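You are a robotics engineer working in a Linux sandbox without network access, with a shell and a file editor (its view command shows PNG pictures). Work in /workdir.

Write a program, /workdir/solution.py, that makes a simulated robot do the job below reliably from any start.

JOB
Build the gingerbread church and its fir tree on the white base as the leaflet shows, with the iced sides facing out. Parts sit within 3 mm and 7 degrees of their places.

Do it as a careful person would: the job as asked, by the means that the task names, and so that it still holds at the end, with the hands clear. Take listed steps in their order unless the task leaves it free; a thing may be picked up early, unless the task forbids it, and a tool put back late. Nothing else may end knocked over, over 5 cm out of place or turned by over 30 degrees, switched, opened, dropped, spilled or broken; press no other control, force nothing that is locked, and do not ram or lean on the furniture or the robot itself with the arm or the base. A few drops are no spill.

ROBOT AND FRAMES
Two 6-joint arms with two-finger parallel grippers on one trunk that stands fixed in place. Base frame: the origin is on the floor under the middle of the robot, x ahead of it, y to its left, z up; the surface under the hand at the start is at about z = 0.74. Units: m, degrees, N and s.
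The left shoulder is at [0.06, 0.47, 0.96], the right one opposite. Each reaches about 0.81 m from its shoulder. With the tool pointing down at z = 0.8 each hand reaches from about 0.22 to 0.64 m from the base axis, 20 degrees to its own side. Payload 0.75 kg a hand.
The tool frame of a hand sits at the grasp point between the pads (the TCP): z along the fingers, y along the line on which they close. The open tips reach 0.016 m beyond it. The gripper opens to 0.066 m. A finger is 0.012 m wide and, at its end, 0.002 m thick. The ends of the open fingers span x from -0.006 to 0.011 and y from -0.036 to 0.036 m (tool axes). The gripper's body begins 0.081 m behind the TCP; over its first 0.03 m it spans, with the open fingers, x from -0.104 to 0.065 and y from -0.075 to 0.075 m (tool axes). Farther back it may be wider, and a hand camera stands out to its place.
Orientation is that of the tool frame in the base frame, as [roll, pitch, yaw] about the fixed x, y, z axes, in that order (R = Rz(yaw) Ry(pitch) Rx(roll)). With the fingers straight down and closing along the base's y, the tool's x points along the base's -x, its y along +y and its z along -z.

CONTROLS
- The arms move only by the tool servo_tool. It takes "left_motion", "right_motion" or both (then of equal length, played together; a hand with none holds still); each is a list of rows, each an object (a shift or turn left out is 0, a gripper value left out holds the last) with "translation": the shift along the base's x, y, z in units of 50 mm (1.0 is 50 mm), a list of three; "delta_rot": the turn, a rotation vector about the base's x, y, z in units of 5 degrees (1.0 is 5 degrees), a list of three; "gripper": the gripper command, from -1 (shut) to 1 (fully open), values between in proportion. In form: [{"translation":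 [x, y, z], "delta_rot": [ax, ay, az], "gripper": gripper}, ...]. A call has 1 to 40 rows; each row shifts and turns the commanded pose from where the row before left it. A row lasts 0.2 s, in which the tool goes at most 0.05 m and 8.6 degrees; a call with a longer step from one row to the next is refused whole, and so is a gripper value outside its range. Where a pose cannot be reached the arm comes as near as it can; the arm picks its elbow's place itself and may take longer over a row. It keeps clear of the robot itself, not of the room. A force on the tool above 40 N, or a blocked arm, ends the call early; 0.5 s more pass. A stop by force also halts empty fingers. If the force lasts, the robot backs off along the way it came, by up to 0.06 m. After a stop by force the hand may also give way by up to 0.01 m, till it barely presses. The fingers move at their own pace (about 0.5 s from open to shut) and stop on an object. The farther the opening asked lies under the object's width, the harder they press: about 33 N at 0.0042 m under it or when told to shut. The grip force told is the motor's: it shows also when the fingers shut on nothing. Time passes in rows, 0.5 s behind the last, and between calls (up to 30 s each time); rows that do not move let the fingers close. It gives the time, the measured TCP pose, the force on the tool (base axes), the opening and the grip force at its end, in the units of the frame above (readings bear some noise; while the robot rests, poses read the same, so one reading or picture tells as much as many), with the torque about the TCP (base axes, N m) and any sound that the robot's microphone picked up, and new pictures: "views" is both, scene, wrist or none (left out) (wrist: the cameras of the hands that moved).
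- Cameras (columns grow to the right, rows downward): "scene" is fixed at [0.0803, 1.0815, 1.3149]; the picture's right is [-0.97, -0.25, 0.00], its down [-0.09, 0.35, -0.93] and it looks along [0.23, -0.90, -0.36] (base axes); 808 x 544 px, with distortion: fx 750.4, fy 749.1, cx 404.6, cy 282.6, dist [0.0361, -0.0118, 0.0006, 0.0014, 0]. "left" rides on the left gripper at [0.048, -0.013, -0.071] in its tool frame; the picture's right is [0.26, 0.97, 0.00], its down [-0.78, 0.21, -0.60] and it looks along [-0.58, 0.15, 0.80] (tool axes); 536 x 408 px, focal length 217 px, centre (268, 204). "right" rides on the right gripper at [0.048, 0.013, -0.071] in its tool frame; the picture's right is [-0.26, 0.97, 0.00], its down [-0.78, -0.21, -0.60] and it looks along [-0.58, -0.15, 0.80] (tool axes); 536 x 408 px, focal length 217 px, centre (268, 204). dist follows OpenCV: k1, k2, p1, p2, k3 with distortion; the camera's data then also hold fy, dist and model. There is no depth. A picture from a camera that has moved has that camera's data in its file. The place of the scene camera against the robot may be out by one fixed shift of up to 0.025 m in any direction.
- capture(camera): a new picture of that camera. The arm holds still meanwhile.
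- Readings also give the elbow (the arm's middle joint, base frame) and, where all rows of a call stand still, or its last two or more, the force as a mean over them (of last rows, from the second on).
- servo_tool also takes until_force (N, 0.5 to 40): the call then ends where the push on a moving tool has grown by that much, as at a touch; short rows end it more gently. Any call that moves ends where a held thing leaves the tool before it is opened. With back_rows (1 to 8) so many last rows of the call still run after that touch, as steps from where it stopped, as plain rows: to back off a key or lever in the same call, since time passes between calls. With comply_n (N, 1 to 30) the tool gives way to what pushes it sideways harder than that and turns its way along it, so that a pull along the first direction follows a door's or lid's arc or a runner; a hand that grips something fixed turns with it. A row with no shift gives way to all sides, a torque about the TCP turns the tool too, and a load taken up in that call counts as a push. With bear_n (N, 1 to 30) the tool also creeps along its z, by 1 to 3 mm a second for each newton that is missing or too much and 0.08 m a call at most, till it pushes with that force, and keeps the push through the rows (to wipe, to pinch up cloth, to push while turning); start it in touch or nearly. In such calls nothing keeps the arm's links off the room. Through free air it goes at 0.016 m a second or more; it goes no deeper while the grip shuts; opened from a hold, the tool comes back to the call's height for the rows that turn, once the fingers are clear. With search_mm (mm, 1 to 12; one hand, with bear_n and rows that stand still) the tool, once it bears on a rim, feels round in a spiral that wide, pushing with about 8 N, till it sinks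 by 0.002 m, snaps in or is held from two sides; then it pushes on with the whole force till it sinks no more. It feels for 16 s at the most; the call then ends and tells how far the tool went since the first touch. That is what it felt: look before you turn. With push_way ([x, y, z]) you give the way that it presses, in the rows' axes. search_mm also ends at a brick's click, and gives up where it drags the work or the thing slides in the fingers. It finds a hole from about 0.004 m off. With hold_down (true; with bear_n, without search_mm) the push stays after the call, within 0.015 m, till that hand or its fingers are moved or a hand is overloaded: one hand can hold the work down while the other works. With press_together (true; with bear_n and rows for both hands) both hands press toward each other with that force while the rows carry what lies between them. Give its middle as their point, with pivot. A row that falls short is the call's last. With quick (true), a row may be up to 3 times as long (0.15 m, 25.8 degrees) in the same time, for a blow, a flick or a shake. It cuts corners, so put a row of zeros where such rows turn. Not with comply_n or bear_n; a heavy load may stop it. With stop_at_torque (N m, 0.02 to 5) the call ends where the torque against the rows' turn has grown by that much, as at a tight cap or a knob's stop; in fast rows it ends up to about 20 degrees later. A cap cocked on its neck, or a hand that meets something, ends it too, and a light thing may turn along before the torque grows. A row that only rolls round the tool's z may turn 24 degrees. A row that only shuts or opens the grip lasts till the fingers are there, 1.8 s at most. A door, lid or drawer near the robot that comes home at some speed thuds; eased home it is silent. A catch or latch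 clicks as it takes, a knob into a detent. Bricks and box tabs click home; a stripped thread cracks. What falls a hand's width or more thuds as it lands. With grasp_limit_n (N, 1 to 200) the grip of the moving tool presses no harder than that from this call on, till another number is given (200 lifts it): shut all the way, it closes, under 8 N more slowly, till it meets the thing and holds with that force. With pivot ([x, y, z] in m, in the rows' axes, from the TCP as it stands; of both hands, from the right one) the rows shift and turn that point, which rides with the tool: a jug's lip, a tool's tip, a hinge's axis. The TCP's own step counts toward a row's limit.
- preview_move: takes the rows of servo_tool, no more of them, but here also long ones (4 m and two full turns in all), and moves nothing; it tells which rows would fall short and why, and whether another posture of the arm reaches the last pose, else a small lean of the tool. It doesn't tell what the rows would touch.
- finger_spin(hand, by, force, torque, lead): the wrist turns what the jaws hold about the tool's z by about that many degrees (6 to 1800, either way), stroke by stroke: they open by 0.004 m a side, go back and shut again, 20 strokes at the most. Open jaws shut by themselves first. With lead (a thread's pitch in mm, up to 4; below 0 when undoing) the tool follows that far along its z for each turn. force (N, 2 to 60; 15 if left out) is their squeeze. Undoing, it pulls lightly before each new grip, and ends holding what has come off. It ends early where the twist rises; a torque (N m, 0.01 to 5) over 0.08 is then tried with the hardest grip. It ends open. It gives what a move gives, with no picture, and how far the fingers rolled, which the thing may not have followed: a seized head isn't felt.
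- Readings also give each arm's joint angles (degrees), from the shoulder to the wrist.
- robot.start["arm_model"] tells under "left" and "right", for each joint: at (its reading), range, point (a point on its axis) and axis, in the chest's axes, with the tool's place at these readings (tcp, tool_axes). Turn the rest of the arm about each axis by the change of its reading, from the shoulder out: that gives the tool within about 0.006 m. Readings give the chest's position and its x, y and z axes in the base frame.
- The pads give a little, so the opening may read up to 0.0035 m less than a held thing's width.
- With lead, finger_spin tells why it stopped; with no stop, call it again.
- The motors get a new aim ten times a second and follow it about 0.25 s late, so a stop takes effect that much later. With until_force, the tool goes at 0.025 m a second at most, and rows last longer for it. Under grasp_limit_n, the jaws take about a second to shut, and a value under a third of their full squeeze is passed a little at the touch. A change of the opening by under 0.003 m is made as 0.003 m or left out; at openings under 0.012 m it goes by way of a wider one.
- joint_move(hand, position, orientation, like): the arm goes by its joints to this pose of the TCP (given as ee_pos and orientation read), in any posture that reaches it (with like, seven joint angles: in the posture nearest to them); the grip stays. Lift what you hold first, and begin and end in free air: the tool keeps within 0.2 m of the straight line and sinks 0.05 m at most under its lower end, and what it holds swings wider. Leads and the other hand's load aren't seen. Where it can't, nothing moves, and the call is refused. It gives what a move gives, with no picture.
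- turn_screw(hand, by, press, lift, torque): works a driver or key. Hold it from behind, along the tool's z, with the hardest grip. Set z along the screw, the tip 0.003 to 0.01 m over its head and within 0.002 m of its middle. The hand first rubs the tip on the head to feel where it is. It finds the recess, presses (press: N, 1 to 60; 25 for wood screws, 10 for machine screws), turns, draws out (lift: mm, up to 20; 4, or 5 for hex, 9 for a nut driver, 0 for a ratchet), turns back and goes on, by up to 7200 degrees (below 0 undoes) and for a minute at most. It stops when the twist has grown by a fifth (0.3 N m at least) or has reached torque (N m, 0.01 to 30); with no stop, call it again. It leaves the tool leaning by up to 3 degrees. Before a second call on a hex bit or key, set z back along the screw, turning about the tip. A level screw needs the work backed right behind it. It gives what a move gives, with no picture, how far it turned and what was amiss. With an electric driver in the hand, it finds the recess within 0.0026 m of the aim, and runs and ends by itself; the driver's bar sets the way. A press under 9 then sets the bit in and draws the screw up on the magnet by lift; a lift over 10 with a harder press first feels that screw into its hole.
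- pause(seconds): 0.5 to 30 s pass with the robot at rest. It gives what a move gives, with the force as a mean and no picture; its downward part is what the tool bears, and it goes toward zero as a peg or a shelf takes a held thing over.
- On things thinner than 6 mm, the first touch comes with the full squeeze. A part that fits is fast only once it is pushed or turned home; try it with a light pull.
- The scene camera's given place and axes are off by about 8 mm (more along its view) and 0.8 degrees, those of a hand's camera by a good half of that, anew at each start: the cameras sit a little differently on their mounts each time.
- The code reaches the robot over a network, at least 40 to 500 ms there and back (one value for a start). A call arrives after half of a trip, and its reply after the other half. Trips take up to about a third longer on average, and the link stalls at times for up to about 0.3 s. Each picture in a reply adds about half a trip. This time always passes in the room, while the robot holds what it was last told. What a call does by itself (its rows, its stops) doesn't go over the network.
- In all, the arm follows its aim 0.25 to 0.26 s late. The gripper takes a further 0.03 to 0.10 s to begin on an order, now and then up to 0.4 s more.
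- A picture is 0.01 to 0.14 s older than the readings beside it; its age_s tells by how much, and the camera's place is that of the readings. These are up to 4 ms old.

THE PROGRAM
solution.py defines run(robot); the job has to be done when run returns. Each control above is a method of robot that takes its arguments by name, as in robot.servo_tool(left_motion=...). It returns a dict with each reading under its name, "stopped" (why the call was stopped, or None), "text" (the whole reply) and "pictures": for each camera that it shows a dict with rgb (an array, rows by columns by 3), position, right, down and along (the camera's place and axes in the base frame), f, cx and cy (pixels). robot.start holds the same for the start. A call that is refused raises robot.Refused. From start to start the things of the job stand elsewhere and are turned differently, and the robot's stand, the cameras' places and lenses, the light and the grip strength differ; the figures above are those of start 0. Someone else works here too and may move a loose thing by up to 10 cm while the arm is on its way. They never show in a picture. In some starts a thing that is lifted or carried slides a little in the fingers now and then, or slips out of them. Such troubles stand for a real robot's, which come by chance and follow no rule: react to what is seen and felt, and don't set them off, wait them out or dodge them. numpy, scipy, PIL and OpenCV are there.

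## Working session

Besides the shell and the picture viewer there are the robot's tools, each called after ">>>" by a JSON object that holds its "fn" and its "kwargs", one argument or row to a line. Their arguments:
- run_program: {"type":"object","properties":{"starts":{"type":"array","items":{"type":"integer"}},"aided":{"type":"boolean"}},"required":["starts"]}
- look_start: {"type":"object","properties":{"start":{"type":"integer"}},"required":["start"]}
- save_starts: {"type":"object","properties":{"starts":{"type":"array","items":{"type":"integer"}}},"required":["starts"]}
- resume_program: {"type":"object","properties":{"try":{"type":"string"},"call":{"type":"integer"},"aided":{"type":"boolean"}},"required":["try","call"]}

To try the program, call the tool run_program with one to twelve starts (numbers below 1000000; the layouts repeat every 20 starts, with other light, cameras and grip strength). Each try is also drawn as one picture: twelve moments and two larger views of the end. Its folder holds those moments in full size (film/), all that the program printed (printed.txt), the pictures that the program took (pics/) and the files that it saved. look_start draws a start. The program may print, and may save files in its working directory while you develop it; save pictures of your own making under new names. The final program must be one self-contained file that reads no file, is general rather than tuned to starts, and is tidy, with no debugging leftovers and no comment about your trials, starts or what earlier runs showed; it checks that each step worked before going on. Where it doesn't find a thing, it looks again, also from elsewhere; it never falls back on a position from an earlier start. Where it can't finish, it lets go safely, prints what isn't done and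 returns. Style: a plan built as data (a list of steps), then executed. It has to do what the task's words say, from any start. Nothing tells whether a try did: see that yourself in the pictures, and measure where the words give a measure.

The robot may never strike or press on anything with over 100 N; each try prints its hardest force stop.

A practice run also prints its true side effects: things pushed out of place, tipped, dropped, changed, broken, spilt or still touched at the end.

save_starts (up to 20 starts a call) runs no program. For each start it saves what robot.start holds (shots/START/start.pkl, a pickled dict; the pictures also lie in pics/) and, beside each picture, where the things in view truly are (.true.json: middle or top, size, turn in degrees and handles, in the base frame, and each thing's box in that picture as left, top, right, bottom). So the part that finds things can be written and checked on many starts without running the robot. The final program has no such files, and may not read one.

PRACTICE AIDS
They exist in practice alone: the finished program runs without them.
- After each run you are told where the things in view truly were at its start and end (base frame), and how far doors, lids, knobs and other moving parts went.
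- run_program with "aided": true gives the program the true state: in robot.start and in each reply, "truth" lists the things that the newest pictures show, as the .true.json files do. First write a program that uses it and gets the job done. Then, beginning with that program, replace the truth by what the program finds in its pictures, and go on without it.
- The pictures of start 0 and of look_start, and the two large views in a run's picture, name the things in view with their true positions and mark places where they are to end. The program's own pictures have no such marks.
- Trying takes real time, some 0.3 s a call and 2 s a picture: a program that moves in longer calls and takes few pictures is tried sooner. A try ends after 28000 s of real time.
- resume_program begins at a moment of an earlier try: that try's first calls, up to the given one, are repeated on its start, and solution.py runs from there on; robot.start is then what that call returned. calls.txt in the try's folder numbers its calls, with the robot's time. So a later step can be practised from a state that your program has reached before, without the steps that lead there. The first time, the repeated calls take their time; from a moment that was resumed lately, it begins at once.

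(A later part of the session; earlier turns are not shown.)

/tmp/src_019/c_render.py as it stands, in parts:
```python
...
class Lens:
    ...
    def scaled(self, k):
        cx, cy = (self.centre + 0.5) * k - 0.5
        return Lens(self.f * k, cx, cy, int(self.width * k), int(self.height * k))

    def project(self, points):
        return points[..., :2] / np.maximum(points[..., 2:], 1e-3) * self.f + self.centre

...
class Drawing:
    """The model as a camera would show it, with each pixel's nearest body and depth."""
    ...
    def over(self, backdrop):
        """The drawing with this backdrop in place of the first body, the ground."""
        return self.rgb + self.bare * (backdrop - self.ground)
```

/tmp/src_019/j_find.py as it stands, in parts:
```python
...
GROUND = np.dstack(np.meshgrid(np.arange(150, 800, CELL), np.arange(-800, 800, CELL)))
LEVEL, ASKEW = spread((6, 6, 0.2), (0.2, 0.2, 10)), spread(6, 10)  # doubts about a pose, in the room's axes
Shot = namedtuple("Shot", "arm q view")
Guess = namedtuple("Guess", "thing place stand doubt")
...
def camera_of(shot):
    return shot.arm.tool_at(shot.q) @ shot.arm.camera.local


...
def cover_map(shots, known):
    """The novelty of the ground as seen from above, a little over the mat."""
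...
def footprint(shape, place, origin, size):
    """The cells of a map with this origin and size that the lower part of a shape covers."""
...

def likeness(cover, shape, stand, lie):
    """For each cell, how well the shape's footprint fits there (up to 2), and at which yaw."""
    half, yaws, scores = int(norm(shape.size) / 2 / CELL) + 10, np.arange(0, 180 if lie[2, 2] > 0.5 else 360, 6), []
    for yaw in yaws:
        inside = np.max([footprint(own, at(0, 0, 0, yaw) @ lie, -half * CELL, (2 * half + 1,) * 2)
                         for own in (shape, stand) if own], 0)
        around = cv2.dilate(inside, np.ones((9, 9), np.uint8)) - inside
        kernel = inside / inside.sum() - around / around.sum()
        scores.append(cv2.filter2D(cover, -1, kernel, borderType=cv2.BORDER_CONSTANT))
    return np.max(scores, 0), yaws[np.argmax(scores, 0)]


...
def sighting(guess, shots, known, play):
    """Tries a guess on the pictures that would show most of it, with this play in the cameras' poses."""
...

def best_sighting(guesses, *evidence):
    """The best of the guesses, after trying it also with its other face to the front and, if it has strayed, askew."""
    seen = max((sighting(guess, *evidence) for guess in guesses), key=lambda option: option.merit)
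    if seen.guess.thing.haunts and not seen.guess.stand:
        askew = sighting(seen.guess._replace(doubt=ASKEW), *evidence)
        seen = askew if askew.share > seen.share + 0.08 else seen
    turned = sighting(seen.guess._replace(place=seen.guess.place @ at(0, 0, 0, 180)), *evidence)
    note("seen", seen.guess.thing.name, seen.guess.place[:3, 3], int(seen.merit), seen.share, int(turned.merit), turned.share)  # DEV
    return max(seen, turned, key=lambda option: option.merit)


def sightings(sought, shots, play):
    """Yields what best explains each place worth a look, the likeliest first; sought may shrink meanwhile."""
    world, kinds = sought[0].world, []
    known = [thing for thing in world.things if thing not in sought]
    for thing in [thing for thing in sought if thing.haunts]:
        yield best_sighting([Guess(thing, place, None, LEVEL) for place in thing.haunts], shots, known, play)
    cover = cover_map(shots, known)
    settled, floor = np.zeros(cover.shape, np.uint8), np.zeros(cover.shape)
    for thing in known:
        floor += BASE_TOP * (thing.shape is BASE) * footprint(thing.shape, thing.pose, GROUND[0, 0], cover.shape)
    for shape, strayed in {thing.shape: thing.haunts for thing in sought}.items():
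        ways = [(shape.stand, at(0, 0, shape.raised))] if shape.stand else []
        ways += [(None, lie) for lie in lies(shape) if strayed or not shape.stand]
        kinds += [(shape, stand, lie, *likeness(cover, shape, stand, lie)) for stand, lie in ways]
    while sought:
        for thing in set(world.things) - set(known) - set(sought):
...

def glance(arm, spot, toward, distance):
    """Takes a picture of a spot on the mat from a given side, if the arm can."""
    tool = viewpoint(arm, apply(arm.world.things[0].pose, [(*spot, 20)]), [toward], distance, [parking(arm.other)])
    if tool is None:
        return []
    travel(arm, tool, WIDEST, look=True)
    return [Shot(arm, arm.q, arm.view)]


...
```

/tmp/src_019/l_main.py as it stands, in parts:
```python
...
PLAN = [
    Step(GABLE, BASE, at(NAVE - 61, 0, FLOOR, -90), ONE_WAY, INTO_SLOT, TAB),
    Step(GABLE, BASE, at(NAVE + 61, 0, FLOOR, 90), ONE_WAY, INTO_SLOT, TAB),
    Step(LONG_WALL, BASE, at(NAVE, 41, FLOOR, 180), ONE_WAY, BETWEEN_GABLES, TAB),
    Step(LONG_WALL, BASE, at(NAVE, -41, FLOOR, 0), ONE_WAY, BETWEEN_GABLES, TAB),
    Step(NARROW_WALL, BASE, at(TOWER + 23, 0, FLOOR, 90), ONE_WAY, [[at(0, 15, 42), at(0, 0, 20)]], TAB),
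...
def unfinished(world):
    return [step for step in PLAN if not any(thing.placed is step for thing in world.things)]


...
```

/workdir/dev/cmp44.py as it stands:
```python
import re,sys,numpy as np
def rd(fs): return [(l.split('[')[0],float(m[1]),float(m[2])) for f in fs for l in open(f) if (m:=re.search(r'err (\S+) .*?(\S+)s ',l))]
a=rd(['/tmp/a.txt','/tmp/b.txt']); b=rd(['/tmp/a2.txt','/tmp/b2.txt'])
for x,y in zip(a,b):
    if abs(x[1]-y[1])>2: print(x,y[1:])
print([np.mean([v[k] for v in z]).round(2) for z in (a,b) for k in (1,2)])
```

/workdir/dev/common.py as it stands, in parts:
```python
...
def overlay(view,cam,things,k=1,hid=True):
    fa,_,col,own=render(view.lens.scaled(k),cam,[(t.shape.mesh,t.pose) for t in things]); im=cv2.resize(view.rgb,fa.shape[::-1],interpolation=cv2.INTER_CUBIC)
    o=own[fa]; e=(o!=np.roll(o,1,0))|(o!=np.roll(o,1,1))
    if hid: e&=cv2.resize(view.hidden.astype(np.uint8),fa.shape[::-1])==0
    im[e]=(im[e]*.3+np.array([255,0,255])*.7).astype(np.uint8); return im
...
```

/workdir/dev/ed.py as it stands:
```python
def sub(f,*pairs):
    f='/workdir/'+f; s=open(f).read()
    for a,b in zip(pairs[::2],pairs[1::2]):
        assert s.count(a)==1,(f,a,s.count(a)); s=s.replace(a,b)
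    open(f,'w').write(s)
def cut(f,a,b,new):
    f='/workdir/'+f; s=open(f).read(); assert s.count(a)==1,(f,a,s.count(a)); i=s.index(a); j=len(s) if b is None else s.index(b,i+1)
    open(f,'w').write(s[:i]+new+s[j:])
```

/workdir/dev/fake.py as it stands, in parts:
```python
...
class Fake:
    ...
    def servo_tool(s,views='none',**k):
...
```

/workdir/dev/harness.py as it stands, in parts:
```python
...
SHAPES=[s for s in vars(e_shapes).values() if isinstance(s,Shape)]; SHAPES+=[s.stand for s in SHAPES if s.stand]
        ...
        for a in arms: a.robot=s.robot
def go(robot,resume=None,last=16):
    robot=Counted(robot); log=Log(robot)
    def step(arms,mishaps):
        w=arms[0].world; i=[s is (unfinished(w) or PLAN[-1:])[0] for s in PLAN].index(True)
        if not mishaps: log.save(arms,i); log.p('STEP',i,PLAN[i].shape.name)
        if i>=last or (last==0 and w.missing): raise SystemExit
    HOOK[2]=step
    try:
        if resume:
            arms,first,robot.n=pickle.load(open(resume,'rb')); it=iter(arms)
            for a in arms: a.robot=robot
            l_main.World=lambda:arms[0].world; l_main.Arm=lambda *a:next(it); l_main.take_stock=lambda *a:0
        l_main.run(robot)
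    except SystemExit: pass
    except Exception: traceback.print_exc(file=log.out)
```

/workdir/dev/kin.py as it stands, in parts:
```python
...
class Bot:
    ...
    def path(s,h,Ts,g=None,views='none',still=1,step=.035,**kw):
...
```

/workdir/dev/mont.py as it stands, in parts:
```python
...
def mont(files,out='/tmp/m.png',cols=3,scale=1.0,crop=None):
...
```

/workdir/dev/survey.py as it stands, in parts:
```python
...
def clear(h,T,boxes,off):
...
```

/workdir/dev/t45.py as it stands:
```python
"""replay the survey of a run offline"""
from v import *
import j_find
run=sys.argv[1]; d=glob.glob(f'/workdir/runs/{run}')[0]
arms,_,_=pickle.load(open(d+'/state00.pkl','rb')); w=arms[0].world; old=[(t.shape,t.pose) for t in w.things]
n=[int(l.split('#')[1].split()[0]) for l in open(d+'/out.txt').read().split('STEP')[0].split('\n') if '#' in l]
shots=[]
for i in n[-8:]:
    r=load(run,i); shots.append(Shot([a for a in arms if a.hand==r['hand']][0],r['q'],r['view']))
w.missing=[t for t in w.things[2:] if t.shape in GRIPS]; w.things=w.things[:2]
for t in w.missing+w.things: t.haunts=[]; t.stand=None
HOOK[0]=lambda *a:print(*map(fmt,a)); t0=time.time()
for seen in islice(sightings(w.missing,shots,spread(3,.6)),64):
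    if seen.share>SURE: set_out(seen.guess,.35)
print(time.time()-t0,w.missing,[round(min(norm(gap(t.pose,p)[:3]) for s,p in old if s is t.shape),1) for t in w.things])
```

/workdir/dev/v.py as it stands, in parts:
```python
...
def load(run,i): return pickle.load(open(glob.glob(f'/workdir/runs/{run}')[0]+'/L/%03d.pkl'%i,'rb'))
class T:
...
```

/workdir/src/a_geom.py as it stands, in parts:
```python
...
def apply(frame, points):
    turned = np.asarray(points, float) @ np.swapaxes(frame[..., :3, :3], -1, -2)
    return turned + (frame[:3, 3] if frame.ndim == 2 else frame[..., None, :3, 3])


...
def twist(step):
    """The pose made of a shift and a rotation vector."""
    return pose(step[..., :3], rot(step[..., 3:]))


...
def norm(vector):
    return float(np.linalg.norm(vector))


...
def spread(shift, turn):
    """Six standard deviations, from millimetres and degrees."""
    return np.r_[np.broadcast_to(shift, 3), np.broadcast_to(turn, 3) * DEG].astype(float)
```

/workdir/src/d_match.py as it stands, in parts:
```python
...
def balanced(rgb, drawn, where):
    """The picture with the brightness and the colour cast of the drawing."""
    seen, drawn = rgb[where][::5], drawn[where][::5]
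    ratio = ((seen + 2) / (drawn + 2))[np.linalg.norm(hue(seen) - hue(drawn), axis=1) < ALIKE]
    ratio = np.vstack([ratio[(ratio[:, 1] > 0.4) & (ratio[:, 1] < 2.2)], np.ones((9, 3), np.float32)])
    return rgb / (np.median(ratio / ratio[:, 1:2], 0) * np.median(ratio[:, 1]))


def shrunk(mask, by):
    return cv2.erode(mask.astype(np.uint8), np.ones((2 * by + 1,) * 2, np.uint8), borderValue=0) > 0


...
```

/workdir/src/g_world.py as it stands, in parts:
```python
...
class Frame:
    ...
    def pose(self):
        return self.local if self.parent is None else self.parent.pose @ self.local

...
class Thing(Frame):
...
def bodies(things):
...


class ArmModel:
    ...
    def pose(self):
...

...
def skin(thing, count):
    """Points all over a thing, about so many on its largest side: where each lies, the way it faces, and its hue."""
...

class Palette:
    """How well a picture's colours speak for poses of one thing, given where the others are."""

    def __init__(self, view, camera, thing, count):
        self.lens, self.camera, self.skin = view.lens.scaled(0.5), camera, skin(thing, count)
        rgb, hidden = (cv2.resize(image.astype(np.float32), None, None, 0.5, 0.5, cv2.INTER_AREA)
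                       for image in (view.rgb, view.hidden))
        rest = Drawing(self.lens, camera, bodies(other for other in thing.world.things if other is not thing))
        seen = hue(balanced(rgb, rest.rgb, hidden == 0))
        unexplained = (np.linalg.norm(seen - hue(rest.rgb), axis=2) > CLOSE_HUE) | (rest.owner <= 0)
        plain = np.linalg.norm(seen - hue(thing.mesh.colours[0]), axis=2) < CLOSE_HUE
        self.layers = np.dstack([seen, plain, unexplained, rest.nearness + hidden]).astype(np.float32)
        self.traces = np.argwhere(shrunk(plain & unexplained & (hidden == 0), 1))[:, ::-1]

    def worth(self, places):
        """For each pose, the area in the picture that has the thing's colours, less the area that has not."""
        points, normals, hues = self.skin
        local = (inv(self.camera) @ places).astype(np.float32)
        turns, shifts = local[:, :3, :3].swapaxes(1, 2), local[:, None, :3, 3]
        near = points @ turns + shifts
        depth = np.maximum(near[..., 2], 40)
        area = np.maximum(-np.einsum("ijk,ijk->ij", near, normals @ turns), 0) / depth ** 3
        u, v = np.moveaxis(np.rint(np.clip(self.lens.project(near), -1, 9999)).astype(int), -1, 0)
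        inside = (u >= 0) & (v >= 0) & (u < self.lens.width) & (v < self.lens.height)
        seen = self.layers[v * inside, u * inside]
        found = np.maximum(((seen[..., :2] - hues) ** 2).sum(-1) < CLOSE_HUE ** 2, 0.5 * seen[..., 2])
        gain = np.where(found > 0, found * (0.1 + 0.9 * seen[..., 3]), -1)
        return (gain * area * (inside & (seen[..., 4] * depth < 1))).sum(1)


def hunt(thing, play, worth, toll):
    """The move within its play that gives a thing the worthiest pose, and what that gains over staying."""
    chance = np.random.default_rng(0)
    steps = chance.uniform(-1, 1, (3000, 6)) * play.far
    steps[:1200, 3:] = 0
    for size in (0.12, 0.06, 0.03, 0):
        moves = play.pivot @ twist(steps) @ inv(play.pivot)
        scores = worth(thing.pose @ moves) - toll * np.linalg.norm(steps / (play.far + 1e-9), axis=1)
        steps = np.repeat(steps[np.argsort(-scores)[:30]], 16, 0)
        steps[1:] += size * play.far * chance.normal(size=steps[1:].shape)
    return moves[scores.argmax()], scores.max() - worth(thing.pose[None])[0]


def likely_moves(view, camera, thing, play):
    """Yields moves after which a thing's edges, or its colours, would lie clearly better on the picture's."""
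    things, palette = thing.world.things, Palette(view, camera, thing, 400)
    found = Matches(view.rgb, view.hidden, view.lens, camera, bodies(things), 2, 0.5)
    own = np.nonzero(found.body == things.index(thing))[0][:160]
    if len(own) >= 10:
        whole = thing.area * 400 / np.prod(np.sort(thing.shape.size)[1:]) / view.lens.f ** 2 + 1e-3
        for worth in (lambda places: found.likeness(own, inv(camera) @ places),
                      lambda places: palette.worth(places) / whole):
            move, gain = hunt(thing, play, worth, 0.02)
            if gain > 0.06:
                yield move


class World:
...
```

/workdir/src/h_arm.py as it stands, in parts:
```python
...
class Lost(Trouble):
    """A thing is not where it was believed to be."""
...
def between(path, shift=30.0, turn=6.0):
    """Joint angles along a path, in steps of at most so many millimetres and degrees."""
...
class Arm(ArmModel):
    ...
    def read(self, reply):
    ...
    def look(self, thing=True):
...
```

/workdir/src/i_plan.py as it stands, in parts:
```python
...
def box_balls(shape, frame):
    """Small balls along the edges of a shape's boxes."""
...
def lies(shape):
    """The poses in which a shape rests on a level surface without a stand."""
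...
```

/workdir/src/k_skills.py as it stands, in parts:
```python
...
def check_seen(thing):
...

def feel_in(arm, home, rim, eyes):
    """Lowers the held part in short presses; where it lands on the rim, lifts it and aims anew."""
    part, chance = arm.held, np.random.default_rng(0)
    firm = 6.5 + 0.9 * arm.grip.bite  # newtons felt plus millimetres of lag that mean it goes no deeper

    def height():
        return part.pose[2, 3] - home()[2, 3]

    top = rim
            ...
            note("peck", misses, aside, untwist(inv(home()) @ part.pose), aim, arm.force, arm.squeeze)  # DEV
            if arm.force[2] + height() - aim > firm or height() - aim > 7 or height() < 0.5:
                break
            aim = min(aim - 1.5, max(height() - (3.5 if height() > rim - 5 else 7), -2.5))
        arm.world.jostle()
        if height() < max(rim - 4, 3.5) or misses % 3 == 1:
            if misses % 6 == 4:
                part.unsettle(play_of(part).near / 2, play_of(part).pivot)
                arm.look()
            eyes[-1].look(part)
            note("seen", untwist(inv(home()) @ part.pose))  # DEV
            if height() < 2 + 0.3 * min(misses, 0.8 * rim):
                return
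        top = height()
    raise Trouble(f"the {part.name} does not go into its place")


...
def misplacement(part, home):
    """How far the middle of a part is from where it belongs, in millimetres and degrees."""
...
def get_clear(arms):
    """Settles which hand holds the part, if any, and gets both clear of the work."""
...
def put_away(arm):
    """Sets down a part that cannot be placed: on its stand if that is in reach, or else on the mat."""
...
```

```bash
cd /workdir/dev && python - <<'EOF'
from ed import *
cut('src/j_find.py','def best_sighting(','    turned = sighting(','''def tumbled(thing, shots):
    """Yields poses, at any slant, that lay a lost thing over unexplained patches of its colours; the best first."""
    chance, middle, (mat, *others) = np.random.default_rng(0), thing.shape.middle, thing.world.things
    around, corners = KDTree([other.pose[:3, 3] for other in others]), box_balls(thing.shape, pose(-middle))[::3, :3]
    clues = []
    for shot in shots:
        palette = Palette(shot.view, camera_of(shot), thing, 90)
        eye, rays = palette.camera[:3, 3], palette.lens.rays(palette.traces) @ palette.camera[:3, :3].T
        rays = rays / np.minimum(rays[:, 2:], -0.01)
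        spots = eye + rays * (mat.pose[2, 3] - eye[2])
        clues.append((palette, np.c_[spots, rays][around.query(spots)[0] < 170]))
    palettes, lines = zip(*sorted(clues, key=lambda clue: -len(clue[1]))[:5])
    if not len(lines[0]):
        return
    spots, rays = np.split(chance.choice(np.vstack(lines), 6000), 2, 1)
    turns = Rotation.from_quat(chance.normal(size=(6000, 4))).as_matrix()
    turns[::2] = rz(chance.uniform(0, 2 * np.pi, 3000)) @ chance.choice(lies(thing.shape), 3000)[:, :3, :3]
    heights = chance.exponential(12, 6000) - (turns[:, 2] @ corners.T).min(1)
    broods = pose(spots + rays * heights[:, None], turns)[:, None]
    for size in np.geomspace(1, 0.08, 12):
        places = np.vstack(broods)
        scores = sum(palette.worth(places @ pose(-middle)) for palette in palettes)
        scores = np.where(apply(places, corners)[..., 2].min(1) > mat.pose[2, 3] - 4, scores, -1).reshape(len(broods), -1)
        places = broods[np.arange(len(broods)), scores.argmax(1)][np.argsort(-scores.max(1))[:int(20 + 80 * size)]]
        steps = size * spread(12, 20) * chance.normal(size=(36, 6)) * (chance.random((36, 6)) < 0.6)
        broods = places[:, None] @ [*twist(steps), *pose(rotation=[np.eye(3), rx(np.pi), ry(np.pi), rz(np.pi)])]
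    while len(places):
        yield places[0] @ pose(-middle)
        apart = np.linalg.norm(places[:, :3, 2:] - places[0, :3, 2:], axis=1)
        places = places[(apart > (0.3, 12)).any(1)]


def best_sighting(guesses, *evidence):
    """The best of the guesses, after trying it also with its other face to the front."""
    seen = max((sighting(guess, *evidence) for guess in guesses), key=lambda option: option.merit)
''')
sub('src/j_find.py','''        yield best_sighting([Guess(thing, place, None, LEVEL) for place in thing.haunts], shots, known, play)
''','''        guesses = [Guess(thing, place, None, LEVEL) for place in thing.haunts]
        guesses += [Guess(thing, place, None, ASKEW) for place in islice(tumbled(thing, shots), 3)]
        yield best_sighting(guesses, shots, known, play)
''')
cut('src/j_find.py','    cover = cover_map(shots, known)\n','def glance(','''    cover, settled = cover_map(shots, known), np.zeros(GROUND.shape[:2], np.uint8)
    maps = {shape: likeness(cover, shape) for shape in {thing.shape for thing in sought}}
    while sought:
        for thing in set(world.things) - set(known) - set(sought):
            settled |= footprint(thing.shape, thing.pose, GROUND[0, 0], cover.shape)
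        wanted = {thing.shape: thing for thing in sought}
        best = np.max([maps[shape][0] for shape in wanted], 0) * (1 - settled)
        if best.max() < 0.55:
            return
        patch = np.linalg.norm(GROUND - GROUND.reshape(-1, 2)[best.argmax()], axis=2) < 20
        settled, guesses = settled | patch, []
        for shape, thing in wanted.items():
            scores, yaws = (layer[patch] for layer in maps[shape])
            place = known[0].pose @ at(*GROUND[patch][scores.argmax()], shape.raised, yaws[scores.argmax()])
            turns = (0, 90) if shape is LID else (0, 180) if shape.sided else (0,)
            if scores.max() > 0.75 * best.max():
                guesses += [Guess(thing, place @ at(0, 0, 0, turn), shape.stand, LEVEL) for turn in turns]
        yield best_sighting(guesses, shots, known, play)


''')
sub('src/j_find.py','    world, kinds = sought[0].world, []\n','    world = sought[0].world\n',
'def likeness(cover, shape, stand, lie):','def likeness(cover, shape):','np.arange(0, 180 if lie[2, 2] > 0.5 else 360, 6), []','np.arange(0, 180, 6), []',
'at(0, 0, 0, yaw) @ lie, -half','at(0, 0, 0, yaw), -half','for own in (shape, stand) if own','for own in (shape, shape.stand) if own')
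sub('src/k_skills.py','''def feel_in(''','''def size_up(part, eyes):
    """Looks at a part with one camera after the other for as long as that shifts it."""
    for eye in (eyes[::-1] * 2)[:4]:
        before = part.local
        eye.look(part)
        if max(misplacement(part, part.parent.pose @ before)) < 2:
            return


def feel_in(''','''                arm.look()
            eyes[-1].look(part)
''','''                arm.look()
            size_up(part, eyes)
''','''    eyes[-1].look(part)
    check_seen(anchor)''','''    size_up(part, eyes)
    check_seen(anchor)''')
sub('dev/harness.py','def go(robot,resume=None,last=16):','''def dropper(log,R):
    move=Arm.move; S=dict(armed=False)
    def patched(a,path=(),opening=None,look=None,pace=1.0,**k):
        if S['armed'] and a.held and len(path) and pace==1.0:
            S['armed']=False; stops=between([a.wanted,*path],20); n=int(R.uniform(.1,.65)*len(stops))+1
            rows=a.rows(stops[:n],1.0)[:38]; g=2*(a.grip.width-a.grip.bite)/WIDEST-1; rows[max(0,len(rows)-4)]['gripper']=min(1,g+.3)
            a.read(a.robot.servo_tool(**{a.hand+'_motion':rows+[{},{'gripper':g}]})); a.wanted=a.q; part,a.held=a.held,None
            log.p('EVENT drop',part.name,part.pose[:3,3]); raise Lost(part,'was dropped')
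        return move(a,path,opening,look,pace,**k)
    Arm.move=patched
    return S
def go(robot,resume=None,last=16,drops=(),skip=()):''','''        if i>=last or''','''        if drops:
            w.spots=[]
            if not mishaps: D['armed']=i in drops
            if len(mishaps)>=4 or i in skip or sum('nowhere' in str(m) for m in mishaps):
                log.p('EVENT skip',i); get_clear(arms)
                for a in arms:
                    if a.held:
                        with suppress(Trouble): put_away(a)
                    if a.held: p=a.held; a.held=None; a.move(opening=60,rest=2); w.things.remove(p)
                w.missing.clear(); mishaps.clear(); gone.append(PLAN[i])
                if not l_main.unfinished(w): raise SystemExit
                return step(arms,mishaps)
        if i>=last or''','''    def step(arms,mishaps):
        w=arms[0].world; i=[s is (unfinished(w)''','''    D=dropper(log,np.random.default_rng(int(robot.start['left_ee_pos'][0]*1e4))); gone=[]
    l_main.unfinished=lambda w:[s for s in unfinished(w) if not any(s is g for g in gone)]
    def step(arms,mishaps):
        w=arms[0].world; i=[s is (l_main.unfinished(w)''')
EOF
cat > t47.py <<'EOF'
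"""t47.py RUN name ids...: search for a lost part offline"""
from v import *
class A_:
    def __init__(s,cam): s.cam=cam; s.camera=s; s.local=np.eye(4)
    def tool_at(s,q): return s.cam
def trial(run,name,ids):
    rs=[load(run,i) for i in ids]; w=World(); sh=[s for s in SHAPES if name in s.name][0]
    for s,p in rs[-1]['things']: w.add(s,None,p,spread(.2,.1))
    t=Thing(w,sh,w.things[0],np.eye(4),spread(1,1)); shots=[Shot(A_(r['cam']),0,r['view']) for r in rs]; t0=time.time()
    P=list(islice(tumbled(t,shots),3)); print('%.1fs'%(time.time()-t0),[(t['centre'],t.get('yaw'),t.get('tilt')) for r in rs[:1] for t in r['truth'] or [] if name in t['name']])
    for p in P:
        s=sighting(Guess(t,p,None,ASKEW),shots,w.things,spread(3,.6)); q=s.guess.place
        print(np.round(apply(p,sh.middle)),np.round(p[:3,2],2),np.round(p[2,1],2),'->',np.round(apply(q,sh.middle)),np.round(q[:3,2],2),np.round(q[2,1],2),int(s.merit),round(s.share,2))
    return [overlay(r['view'],r['cam'],w.things+[T(sh,p) for p in P[:1]]) for r in rs]
if __name__=='__main__': mont(trial(sys.argv[1],sys.argv[2],list(map(int,sys.argv[3:]))),cols=3)
EOF
python t47.py 019_start32 'tree top' 148 149; python t47.py 019_start22 roof 90 91; python t45.py 019_start22 | tail -22
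```

```text
0.1s [([0.28, 0.459, 0.761], -90.0, 102)]
1.9s [([0.495, -0.008, 0.85], -90.0, 35), ([0.3, 0.14, 0.762], -84.0, 0)]
[286. 159. 860.] [ 0.97 -0.22 -0.06] -0.05 -> [276. 154. 866.] [ 0.99  0.09 -0.05] 0.07 -238 0.15
[287. 138. 858.] [ 0.99 -0.17  0.01] -0.38 -> [277. 142. 868.] [ 1.    0.08 -0.03] -0.4 -281 0.11
[ 248. -169.  892.] [-0.35 -0.89  0.29] -0.02 -> [ 249. -169.  893.] [-0.35 -0.89  0.29] -0.02 -210 0.02
seen roof [296.3 -52.9 750.3] 2941 0.95 2946 0.95
seen roof [296.8 137.  750.2] 2939 0.94 2936 0.94
seen fir tree foot [312.3 307.4 750.1] 493 0.83 489 0.82
seen fir tree top [311.6 406.2 750.1] 434 0.89 436 0.89
seen tower lid [ 341.8 -343.1  750.5] 380 0.85 379 0.85
seen spire top [421.5 342.1 750.2] 1079 0.88 1082 0.89
seen spire foot [421.7 266.8 750.3] 486 0.78 488 0.79
seen long wall [ 436.3 -188.6  750.5] 1775 0.86 376 0.54
seen long wall [ 435.3 -328.6  750.6] 1125 0.86 181 0.49
seen peppermint stick [ 291.5 -282.6  763.5] 188 0.70 187 0.70
seen wide tower wall [421.6 422.6 750.1] 1223 0.93 365 0.65
seen wide tower wall [526.2 262.1 750.3] 1582 0.93 294 0.63
seen narrow tower wall [525.5 351.2 750.2] 955 0.87 145 0.53
seen narrow tower wall [526.6 437.  750.2] 775 0.77 251 0.66
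seen gable wall [ 525.2 -318.   750.7] 1283 0.93 333 0.64
seen gable wall [ 525.9 -173.4  750.6] 1285 0.93 228 0.56
26.949501514434814 [] [0.0, 0.0, 0.4, 0.4, 0.6, 0.7, 1.5, 1.6, 0.8, 0.5, 0.5, 0.2, 0.3, 0.1, 0.3, 0.7, 0.5, 0.9, 1.1, 0.5, 0.4, 0.9, 0.8, 1.9, 1.8, 1.0, 0.8, 1.4, 1.2, 0.6, 0.3]
```

```bash
cd /workdir/dev && python - <<'EOF'
from ed import *
sub('src/g_world.py','plain = np.linalg.norm(seen - hue(thing.mesh.colours[0]), axis=2) < CLOSE_HUE','plain = np.min([np.linalg.norm(seen - own, axis=2) for own in main_hues], 0) < CLOSE_HUE',
'''        unexplained = (np''','''        main_hues = hue(thing.mesh.colours[0]), np.median(self.skin[2][abs(self.skin[1][:, 1]) > 0.5], 0)
        unexplained = (np''',
'''        depth = np.maximum(near[..., 2], 40)
        area = np.maximum(-np.einsum("ijk,ijk->ij", near, normals @ turns), 0) / depth ** 3
''','''        area = np.maximum(-np.einsum("ijk,ijk->ij", near, normals @ turns), 0) / np.linalg.norm(near, axis=2)
''','seen[..., 4] * depth < 1','seen[..., 4] * near[..., 2] < 1',
'''"""For each pose, the area in the picture that has the thing's colours, less the area that has not."""''','''"""For each pose, how much of the thing's visible skin shows its colours, less how much does not."""''',
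'''        whole = thing.area * 400 / np.prod(np.sort(thing.shape.size)[1:]) / view.lens.f ** 2 + 1e-3
''','','/ whole','/ 120')
EOF
python t47.py 019_start32 'tree top' 148 149; python t47.py 019_start22 roof 90 91; cp /tmp/a2.txt /tmp/a.txt; cp /tmp/b2.txt /tmp/b.txt; (python t44.py 019_start22 1 > /tmp/a2.txt 2>&1 &); python t44.py 019_start32 1 > /tmp/b2.txt 2>&1; sleep 10;  grep -E 'Error' /tmp/a2.txt /tmp/b2.txt; tail -qn1 /tmp/a2.txt /tmp/b2.txt; python cmp44.py
```

```text
1.1s [([0.28, 0.459, 0.761], -90.0, 102)]
[274. 462. 759.] [-0.96 -0.01 -0.28] -0.96 -> [274. 462. 758.] [-0.98 -0.01 -0.21] -0.98 397 0.78
[272. 462. 760.] [-1.    0.01  0.02] 1.0 -> [274. 462. 758.] [-0.98 -0.01 -0.2 ] 0.98 373 0.78
2.0s [([0.495, -0.008, 0.85], -90.0, 35), ([0.3, 0.14, 0.762], -84.0, 0)]
[ 348. -397.  797.] [ 0.14 -0.93 -0.35] 0.94 -> [ 348. -397.  797.] [ 0.14 -0.92 -0.35] 0.94 -81 0.02
[ 343. -368.  810.] [ 0.11 -0.94 -0.32] 0.95 -> [ 343. -368.  811.] [ 0.11 -0.94 -0.32] 0.95 -91 0.01
[ 338. -308.  835.] [ 0.12 -0.93 -0.36] -0.93 -> [ 337. -308.  836.] [ 0.12 -0.93 -0.36] -0.93 -97 0.01
0.2962962962962963
0.28125
('29 own  long wall ', 3.8, 2.6) (0.4, 2.3)
('53 own  narrow tower wall ', 2.3, 3.5) (14.2, 3.0)
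('60 own  wide tower wall ', 1.5, 2.2) (4.3, 1.4)
('104 own  peppermint stick ', 9.1, 2.8) (14.7, 2.8)
('105 own  peppermint stick ', 4.2, 3.4) (7.3, 3.4)
('144 own  spire top ', 0.0, 2.1) (11.3, 2.2)
('38 side long wall ', 9.8, 2.6) (6.2, 1.7)
('57 own  narrow tower wall ', 0.2, 3.6) (13.0, 2.8)
('59 side narrow tower wall ', 19.3, 2.7) (7.0, 2.5)
('64 own  narrow tower wall ', 2.4, 2.6) (11.0, 1.6)
('112 side peppermint stick ', 12.3, 3.8) (1.5, 3.9)
('114 own  peppermint stick ', 11.0, 2.7) (0.1, 3.0)
('132 own  fir tree foot ', 1.8, 1.6) (7.3, 1.9)
('133 own  fir tree foot ', 2.5, 3.3) (0.3, 3.6)
[np.float64(2.66), np.float64(2.8), np.float64(2.81), np.float64(2.57)]
```

```bash
cd /workdir/dev && python - <<'EOF'
from t47 import *
run='019_start22'; rs=[load(run,i) for i in (90,91)]; w=World()
for s,p in rs[-1]['things']: w.add(s,None,p,spread(.2,.1))
t=Thing(w,ROOF,w.things[0],np.eye(4),spread(1,1)); ims=[]
P=[p for s,p in load(run,92)['things'] if s is ROOF][-1]
for r in rs:
    p=Palette(r['view'],r['cam'],t,90); L=p.layers; print(p.worth(P[None]),len(p.skin[0]),len(p.traces))
    ims+=[r['view'].rgb,cv2.resize((np.dstack([L[...,2],L[...,3]*.4,L[...,4]>.5])*255).astype(np.uint8),None,None,2,2,0)]
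    n=apply(inv(r['cam'])@P,p.skin[0]); u,v=np.rint(p.lens.project(n)).astype(int).T; k=p.skin[1][:,2]>.5; print(np.c_[L[v,u][:,:4],p.skin[2]][k][::8])
mont(ims,cols=2)
EOF
```

```text
[16.63] 262 3691
[[ 0.06 -0.12  0.    1.    0.51 -0.53]
 [ 0.28 -0.25  1.    1.    0.51 -0.53]
 [ 0.19 -0.17  0.    1.    0.51 -0.53]
 [ 0.09 -0.09  0.    1.    0.01 -0.04]
 [ 0.45 -0.4   1.    1.    0.51 -0.53]
 [ 0.42 -0.57  1.    1.    0.51 -0.53]
 [ 0.46 -0.46  1.    1.    0.51 -0.53]
 [ 0.43 -0.53  1.    1.    0.51 -0.53]
 [ 0.48 -0.51  1.    1.    0.51 -0.53]
 [ 0.42 -0.51  1.    1.    0.51 -0.53]
 [ 0.11 -0.09  0.    1.    0.01 -0.04]
 [ 0.42 -0.54  1.    1.    0.51 -0.53]
 [ 0.37 -0.34  1.    1.    0.51 -0.53]
 [-0.25 -0.05  0.    1.    0.51 -0.53]]
[12.84] 262 602
[[ 0.05 -0.12  0.    1.    0.51 -0.53]
 [ 0.21 -0.18  0.    1.    0.51 -0.53]
 [ 0.14 -0.12  0.    1.    0.51 -0.53]
 [ 0.1  -0.1   0.    1.    0.01 -0.04]
 [ 0.42 -0.43  1.    1.    0.51 -0.53]
 [ 0.46 -0.49  1.    1.    0.51 -0.53]
 [ 0.47 -0.46  1.    1.    0.51 -0.53]
 [ 0.44 -0.46  1.    1.    0.51 -0.53]
 [ 0.48 -0.51  1.    1.    0.51 -0.53]
 [ 0.46 -0.47  1.    1.    0.51 -0.53]
 [ 0.11 -0.09  0.    1.    0.01 -0.04]
 [ 0.08 -0.08  0.    1.    0.51 -0.53]
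 [ 0.26 -0.25  1.    1.    0.51 -0.53]
 [ 0.26 -0.23  1.    1.    0.51 -0.53]]
```

View /tmp/m.png

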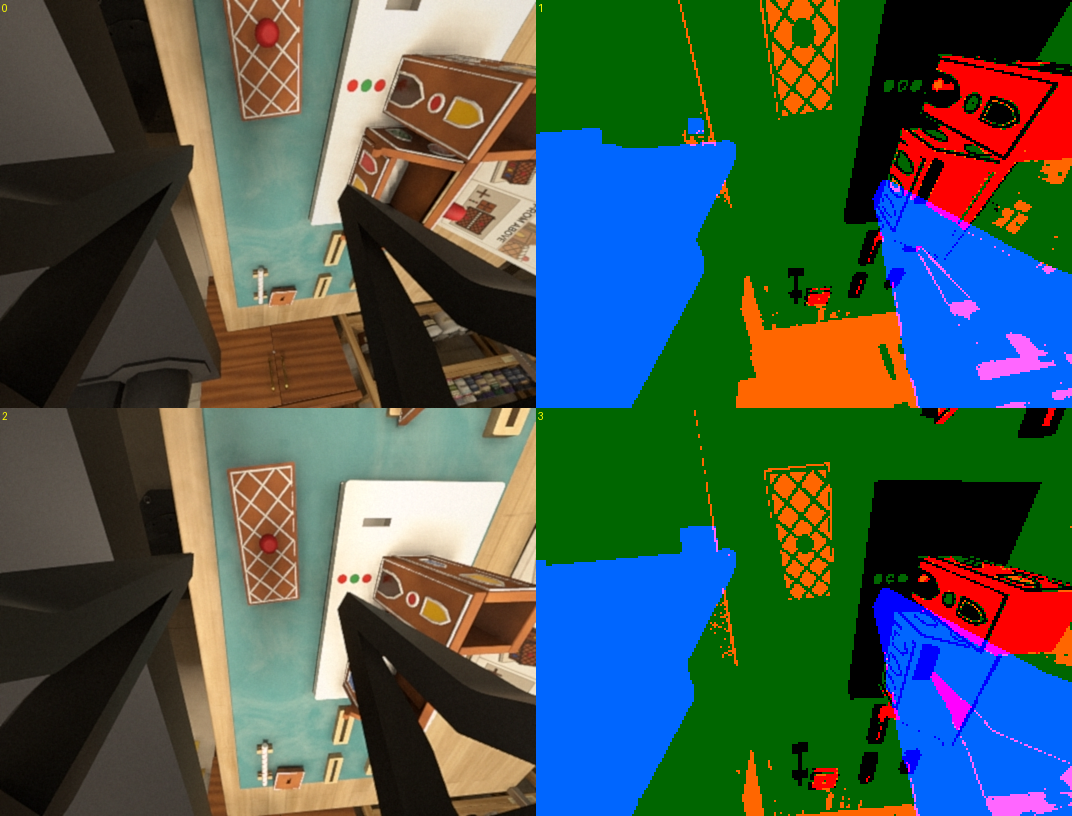

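```bash
cd /workdir/dev && python - <<'EOF'
from ed import *
cut('src/g_world.py','class Palette:','def hunt(','''class Palette:
    """How well a picture's colours speak for poses of one thing, given where the others are."""

    def __init__(self, view, camera, thing, count):
        self.lens, self.camera = view.lens.scaled(0.5), camera
        self.points, self.normals, self.hues = skin(thing, count)
        rgb, hidden = (cv2.resize(image.astype(np.float32), None, None, 0.5, 0.5, cv2.INTER_AREA)
                       for image in (view.rgb, view.hidden))
        rest = Drawing(self.lens, camera, bodies(other for other in thing.world.things if other is not thing))
        self.seen, self.nearness = hue(balanced(rgb, rest.rgb, hidden == 0)), rest.nearness + hidden
        self.new = ((np.linalg.norm(self.seen - hue(rest.rgb), axis=2) > CLOSE_HUE) | (rest.owner <= 0)) & (hidden == 0)
        main_hues = hue(thing.mesh.colours[0]), np.median(self.hues[abs(self.normals[:, 1]) > 0.5], 0)
        plain = np.min([np.linalg.norm(self.seen - own, axis=2) for own in main_hues], 0) < CLOSE_HUE
        self.plain = cv2.morphologyEx(plain.astype(np.uint8), cv2.MORPH_CLOSE, np.ones((5, 5), np.uint8)) > 0

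    def showing(self, places):
        """For each pose and each point of the skin: its pixel's row and column, and how fully it shows there."""
        local = (inv(self.camera) @ places).astype(np.float32)
        turns = local[:, :3, :3].swapaxes(1, 2)
        near = self.points @ turns + local[:, None, :3, 3]
        facing = np.maximum(-np.einsum("ijk,ijk->ij", near, self.normals @ turns), 0) / np.linalg.norm(near, axis=2)
        u, v = np.moveaxis(np.rint(np.clip(self.lens.project(near), -1, 9999)).astype(int), -1, 0)
        inside = (u >= 0) & (v >= 0) & (u < self.lens.width) & (v < self.lens.height)
        pixels = v * inside, u * inside
        return pixels, facing * (inside & (self.nearness[pixels] * near[..., 2] < 1))

    def worth(self, places):
        """For each pose, how much of the thing's visible skin shows its colours, less how much does not."""
        pixels, shown = self.showing(places)
        found = np.maximum(((self.seen[pixels] - self.hues) ** 2).sum(-1) < CLOSE_HUE ** 2, 0.5 * self.plain[pixels])
        return (shown * np.where(found > 0, found * (0.1 + 0.9 * self.new[pixels]), -1)).sum(1)


''')
sub('src/g_world.py','''    if len(own) >= 10:
''','''    if len(own) >= 10:
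        whole = palette.showing(thing.pose[None])[1].sum() + 5
''','/ 120','/ whole')
cut('src/j_find.py','def tumbled(','    spots, rays = np.split','''def traces(thing, shot):
    """A picture's palette for a lost thing, and the lines of sight (spot on the mat, slant) that show its colour."""
    palette, (mat, *others) = Palette(shot.view, camera_of(shot), thing, 90), thing.world.things
    rays = palette.lens.rays(np.indices(palette.new.shape[::-1]).T) @ palette.camera[:3, :3].T
    rays /= np.minimum(rays[..., 2:], -0.01)
    spots = palette.camera[:3, 3] + rays * (mat.pose[2, 3] - palette.camera[2, 3])
    known = np.array([other.pose[:3, 3] for other in others])
    palette.new &= ((spots > known.min(0) - 100) & (spots < known.max(0) + 100)).all(2)
    return palette, np.dstack([spots, rays])[shrunk(palette.new & palette.plain, 1)]


def tumbled(thing, shots):
    """Yields poses, at any slant, that lay a lost thing over unexplained patches of its colours; the best first."""
    chance, middle, floor = np.random.default_rng(0), thing.shape.middle, thing.world.things[0].pose[2, 3]
    corners = box_balls(thing.shape, pose(-middle))[::3, :3]
    palettes, lines = zip(*sorted((traces(thing, shot) for shot in shots), key=lambda clue: -len(clue[1]))[:5])
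    if not len(lines[0]):
        return
''')
sub('src/j_find.py','> mat.pose[2, 3] - 4,','> floor - 4,')
EOF
python t47.py 019_start32 'tree top' 148 149; python t47.py 019_start22 roof 90 91; (python t44.py 019_start22 1 > /tmp/a2.txt 2>&1 &); python t44.py 019_start32 1 > /tmp/b2.txt 2>&1; sleep 10;  grep -E 'Error' /tmp/a2.txt /tmp/b2.txt; tail -qn1 /tmp/a2.txt /tmp/b2.txt; python cmp44.py
```

```text
1.3s [([0.28, 0.459, 0.761], -90.0, 102)]
[273. 462. 761.] [-0.99 -0.01 -0.16] -0.98 -> [274. 462. 758.] [-0.98 -0.01 -0.21] -0.98 395 0.79
2.6s [([0.495, -0.008, 0.85], -90.0, 35), ([0.3, 0.14, 0.762], -84.0, 0)]
[295. 137. 751.] [-0.12  0.03 -0.99] -0.12 -> [296. 137. 746.] [ 0.02 -0.03 -1.  ] 0.02 313 0.78
[297. 137. 758.] [ 0.   -0.03  1.  ] -0.0 -> [297. 137. 761.] [0.   0.01 1.  ] 0.0 2221 0.92
[294. 150. 758.] [-0.47  0.   -0.88] -0.47 -> [294. 142. 757.] [-0.26 -0.07 -0.96] -0.27 206 0.6
0.2962962962962963
0.3125
('29 own  long wall ', 3.8, 2.6) (0.4, 2.6)
('53 own  narrow tower wall ', 2.3, 3.5) (14.2, 2.9)
('104 own  peppermint stick ', 9.1, 2.8) (14.7, 3.0)
('105 own  peppermint stick ', 4.2, 3.4) (7.3, 3.5)
('117 side tower lid ', 0.2, 3.6) (6.8, 3.5)
('139 side fir tree top ', 1.5, 2.6) (7.1, 2.3)
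('18 side gable wall ', 8.9, 2.1) (3.5, 2.3)
('38 side long wall ', 9.8, 2.6) (6.2, 2.3)
('57 own  narrow tower wall ', 0.2, 3.6) (13.0, 2.9)
('59 side narrow tower wall ', 19.3, 2.7) (7.0, 2.8)
('64 own  narrow tower wall ', 2.4, 2.6) (11.0, 2.2)
('114 own  peppermint stick ', 11.0, 2.7) (0.5, 2.7)
('132 own  fir tree foot ', 1.8, 1.6) (7.3, 1.5)
('133 own  fir tree foot ', 2.5, 3.3) (0.3, 2.7)
('140 own  spire foot ', 1.4, 2.7) (8.5, 2.2)
[np.float64(2.66), np.float64(2.8), np.float64(2.91), np.float64(2.66)]
```

```bash
cd /workdir/dev && python - <<'EOF'
from ed import *
sub('src/g_world.py','''        return pixels, facing * (inside & (self.nearness[pixels] * near[..., 2] < 1))
''','''        enlarged = (150 / np.clip(near[..., 2], 40, 150)) ** 2
        return pixels, facing * enlarged * (inside & (self.nearness[pixels] * near[..., 2] < 1))
''','how fully it shows there','how large it shows there')
cut('src/j_find.py','def best_sighting(','def sightings(','''def best_sighting(guesses, *evidence):
    """The best of the guesses, after trying it also turned about and, if it has strayed, turned over."""
    seen = max((sighting(guess, *evidence) for guess in guesses), key=lambda option: option.merit)
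    guess, middle = seen.guess, seen.guess.thing.shape.middle
    turns = [rz(np.pi)] + [rx(np.pi), ry(np.pi)] * (guess.doubt is ASKEW)
    others = [sighting(guess._replace(place=place), *evidence) for place in guess.place @ pose(middle, turns) @ pose(-middle)]
    note("seen", guess.thing.name, guess.place[:3, 3], guess.place[2, :3], *[(int(s.merit), s.share) for s in (seen, *others)])  # DEV
    return max(seen, *others, key=lambda option: option.merit)


''')
EOF
python t47.py 019_start22 roof 90 91; python t45.py 019_start22 | tail -1; cat > /workdir/solution.py <<'EOF'
import sys; sys.path.insert(0,'/workdir/dev')
from harness import go
def run(robot): go(robot,drops=range(16))
EOF
```

```text
2.0s [([0.495, -0.008, 0.85], -90.0, 35), ([0.3, 0.14, 0.762], -84.0, 0)]
[295. 137. 751.] [-0.12  0.03 -0.99] -0.12 -> [296. 137. 746.] [ 0.02 -0.03 -1.  ] 0.02 313 0.78
[297. 137. 758.] [ 0.   -0.03  1.  ] -0.0 -> [297. 137. 761.] [0.   0.01 1.  ] 0.0 2221 0.92
[294. 150. 758.] [-0.47  0.   -0.88] -0.47 -> [294. 142. 757.] [-0.26 -0.07 -0.96] -0.27 206 0.6
22.19524645805359 [] [0.0, 0.0, 0.4, 0.4, 0.6, 0.7, 1.5, 1.6, 0.8, 0.5, 0.5, 0.2, 0.3, 0.1, 0.3, 0.7, 0.5, 0.9, 1.1, 0.5, 0.4, 0.9, 0.8, 1.9, 1.8, 1.0, 0.8, 1.4, 1.2, 0.6, 0.3]
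```

>>> {"fn": "run_program", "kwargs": {
  "starts": [40,25],
  "aided": true
}}

```text
start 40: the program ran to its end; ended at 2408 s after 661 calls; force stops 1, the hardest at 40 N; side effects: none; picture: runs/020_start40/film.png
truly, at the start (base frame, m): gingerbread gable wall middle [0.53, -0.27, 0.802], turned -90.0 degrees; gingerbread gable wall middle [0.53, -0.415, 0.802], turned -90.0 degrees; gingerbread long wall middle [0.44, -0.285, 0.785], turned -90.0 degrees; gingerbread long wall middle [0.44, -0.425, 0.785], turned -90.0 degrees; gingerbread narrow tower wall middle [0.53, 0.34, 0.813], turned -90.0 degrees; gingerbread narrow tower wall middle [0.53, 0.255, 0.813], turned -90.0 degrees; gingerbread wide tower wall middle [0.53, 0.165, 0.813], turned -90.0 degrees; gingerbread wide tower wall middle [0.425, 0.325, 0.813], turned -90.0 degrees; gingerbread spire foot middle [0.425, 0.17, 0.779], turned -90.0 degrees; gingerbread spire top middle [0.425, 0.245, 0.804], turned -90.0 degrees; gingerbread fir tree foot middle [0.315, 0.21, 0.777], turned -90.0 degrees; gingerbread fir tree top middle [0.315, 0.31, 0.787], turned -90.0 degrees; gingerbread roof middle [0.3, -0.15, 0.762], turned -90.0 degrees; gingerbread roof middle [0.3, 0.04, 0.762], turned -90.0 degrees; peppermint stick middle [0.295, -0.38, 0.763], turned -90.0 degrees; gingerbread tower lid middle [0.38, -0.345, 0.757], turned 160.0 degrees
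truly, at the end (base frame, m): gingerbread gable wall middle [0.571, -0.2, 0.765], turned -45.0 degrees; gingerbread gable wall middle [0.516, -0.298, 0.766], turned 11.0 degrees; gingerbread long wall middle [0.505, -0.11, 0.791], turned 90.0 degrees; gingerbread long wall middle [0.421, -0.109, 0.791], turned -90.0 degrees; gingerbread narrow tower wall middle [0.429, 0.309, 0.765], turned -124.0 degrees; gingerbread narrow tower wall middle [0.461, -0.024, 0.819], turned 0.0 degrees; gingerbread wide tower wall middle [0.279, -0.301, 0.761], turned -49.0 degrees; gingerbread wide tower wall middle [0.279, 0.44, 0.75], turned -139.0 degrees; gingerbread spire foot middle [0.416, 0.142, 0.779], turned -110.0 degrees; gingerbread spire top middle [0.332, -0.213, 0.765], turned 65.0 degrees; gingerbread fir tree foot middle [0.327, 0.249, 0.761], turned -68.0 degrees; gingerbread fir tree top middle [0.435, 0.11, 0.767], turned 160.0 degrees; gingerbread roof middle [0.474, -0.112, 0.803], turned 90.0 degrees; gingerbread roof middle [0.446, -0.109, 0.801], turned -90.0 degrees; peppermint stick middle [0.34, -0.157, 0.755], turned 88.0 degrees; gingerbread tower lid middle [0.417, -0.256, 0.765], turned -90.0 degrees

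start 25: the program ran to its end; ended at 1825 s after 536 calls; force stops 0; side effects: none; picture: runs/020_start25/film.png
truly, at the start (base frame, m): gingerbread gable wall middle [0.58, -0.22, 0.802], turned -90.0 degrees; gingerbread gable wall middle [0.58, -0.365, 0.802], turned -90.0 degrees; gingerbread long wall middle [0.49, -0.235, 0.785], turned -90.0 degrees; gingerbread long wall middle [0.49, -0.375, 0.785], turned -90.0 degrees; gingerbread narrow tower wall middle [0.58, 0.39, 0.813], turned -90.0 degrees; gingerbread narrow tower wall middle [0.58, 0.305, 0.813], turned -90.0 degrees; gingerbread wide tower wall middle [0.58, 0.215, 0.813], turned -90.0 degrees; gingerbread wide tower wall middle [0.475, 0.375, 0.813], turned -90.0 degrees; gingerbread spire foot middle [0.475, 0.22, 0.779], turned -90.0 degrees; gingerbread spire top middle [0.475, 0.295, 0.804], turned -90.0 degrees; gingerbread fir tree foot middle [0.365, 0.26, 0.777], turned -90.0 degrees; gingerbread fir tree top middle [0.365, 0.36, 0.787], turned -90.0 degrees; gingerbread roof middle [0.35, -0.1, 0.762], turned -90.0 degrees; gingerbread roof middle [0.35, 0.09, 0.762], turned -90.0 degrees; peppermint stick middle [0.345, -0.33, 0.763], turned -90.0 degrees; gingerbread tower lid middle [0.408, -0.316, 0.757], turned -141.0 degrees
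truly, at the end (base frame, m): gingerbread gable wall middle [0.51, -0.123, 0.808], turned 0.0 degrees; gingerbread gable wall middle [0.564, -0.321, 0.764], turned -75.0 degrees; gingerbread long wall middle [0.549, -0.059, 0.791], turned 90.0 degrees; gingerbread narrow tower wall middle [0.522, 0.295, 0.761], turned 36.0 degrees; gingerbread narrow tower wall middle [0.585, 0.305, 0.813], turned -90.0 degrees; gingerbread wide tower wall middle [0.484, 0.05, 0.819], turned -90.0 degrees; gingerbread wide tower wall middle [0.537, 0.05, 0.82], turned 90.0 degrees; gingerbread spire foot middle [0.517, 0.173, 0.754], turned -104.0 degrees; gingerbread spire top middle [0.475, 0.294, 0.804], turned -89.0 degrees; gingerbread fir tree foot middle [0.465, 0.112, 0.783], turned -179.0 degrees; gingerbread fir tree top middle [0.465, 0.112, 0.805], turned -89.0 degrees; gingerbread roof middle [0.487, -0.045, 0.801], turned 90.0 degrees; gingerbread roof middle [0.598, -0.045, 0.801], turned 46.0 degrees; peppermint stick middle [0.358, -0.318, 0.761], turned -104.0 degrees; gingerbread tower lid middle [0.514, 0.049, 0.884], turned 90.0 degrees; teal work board middle [0.455, 0.0, 0.751], turned -90.0 degrees
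```

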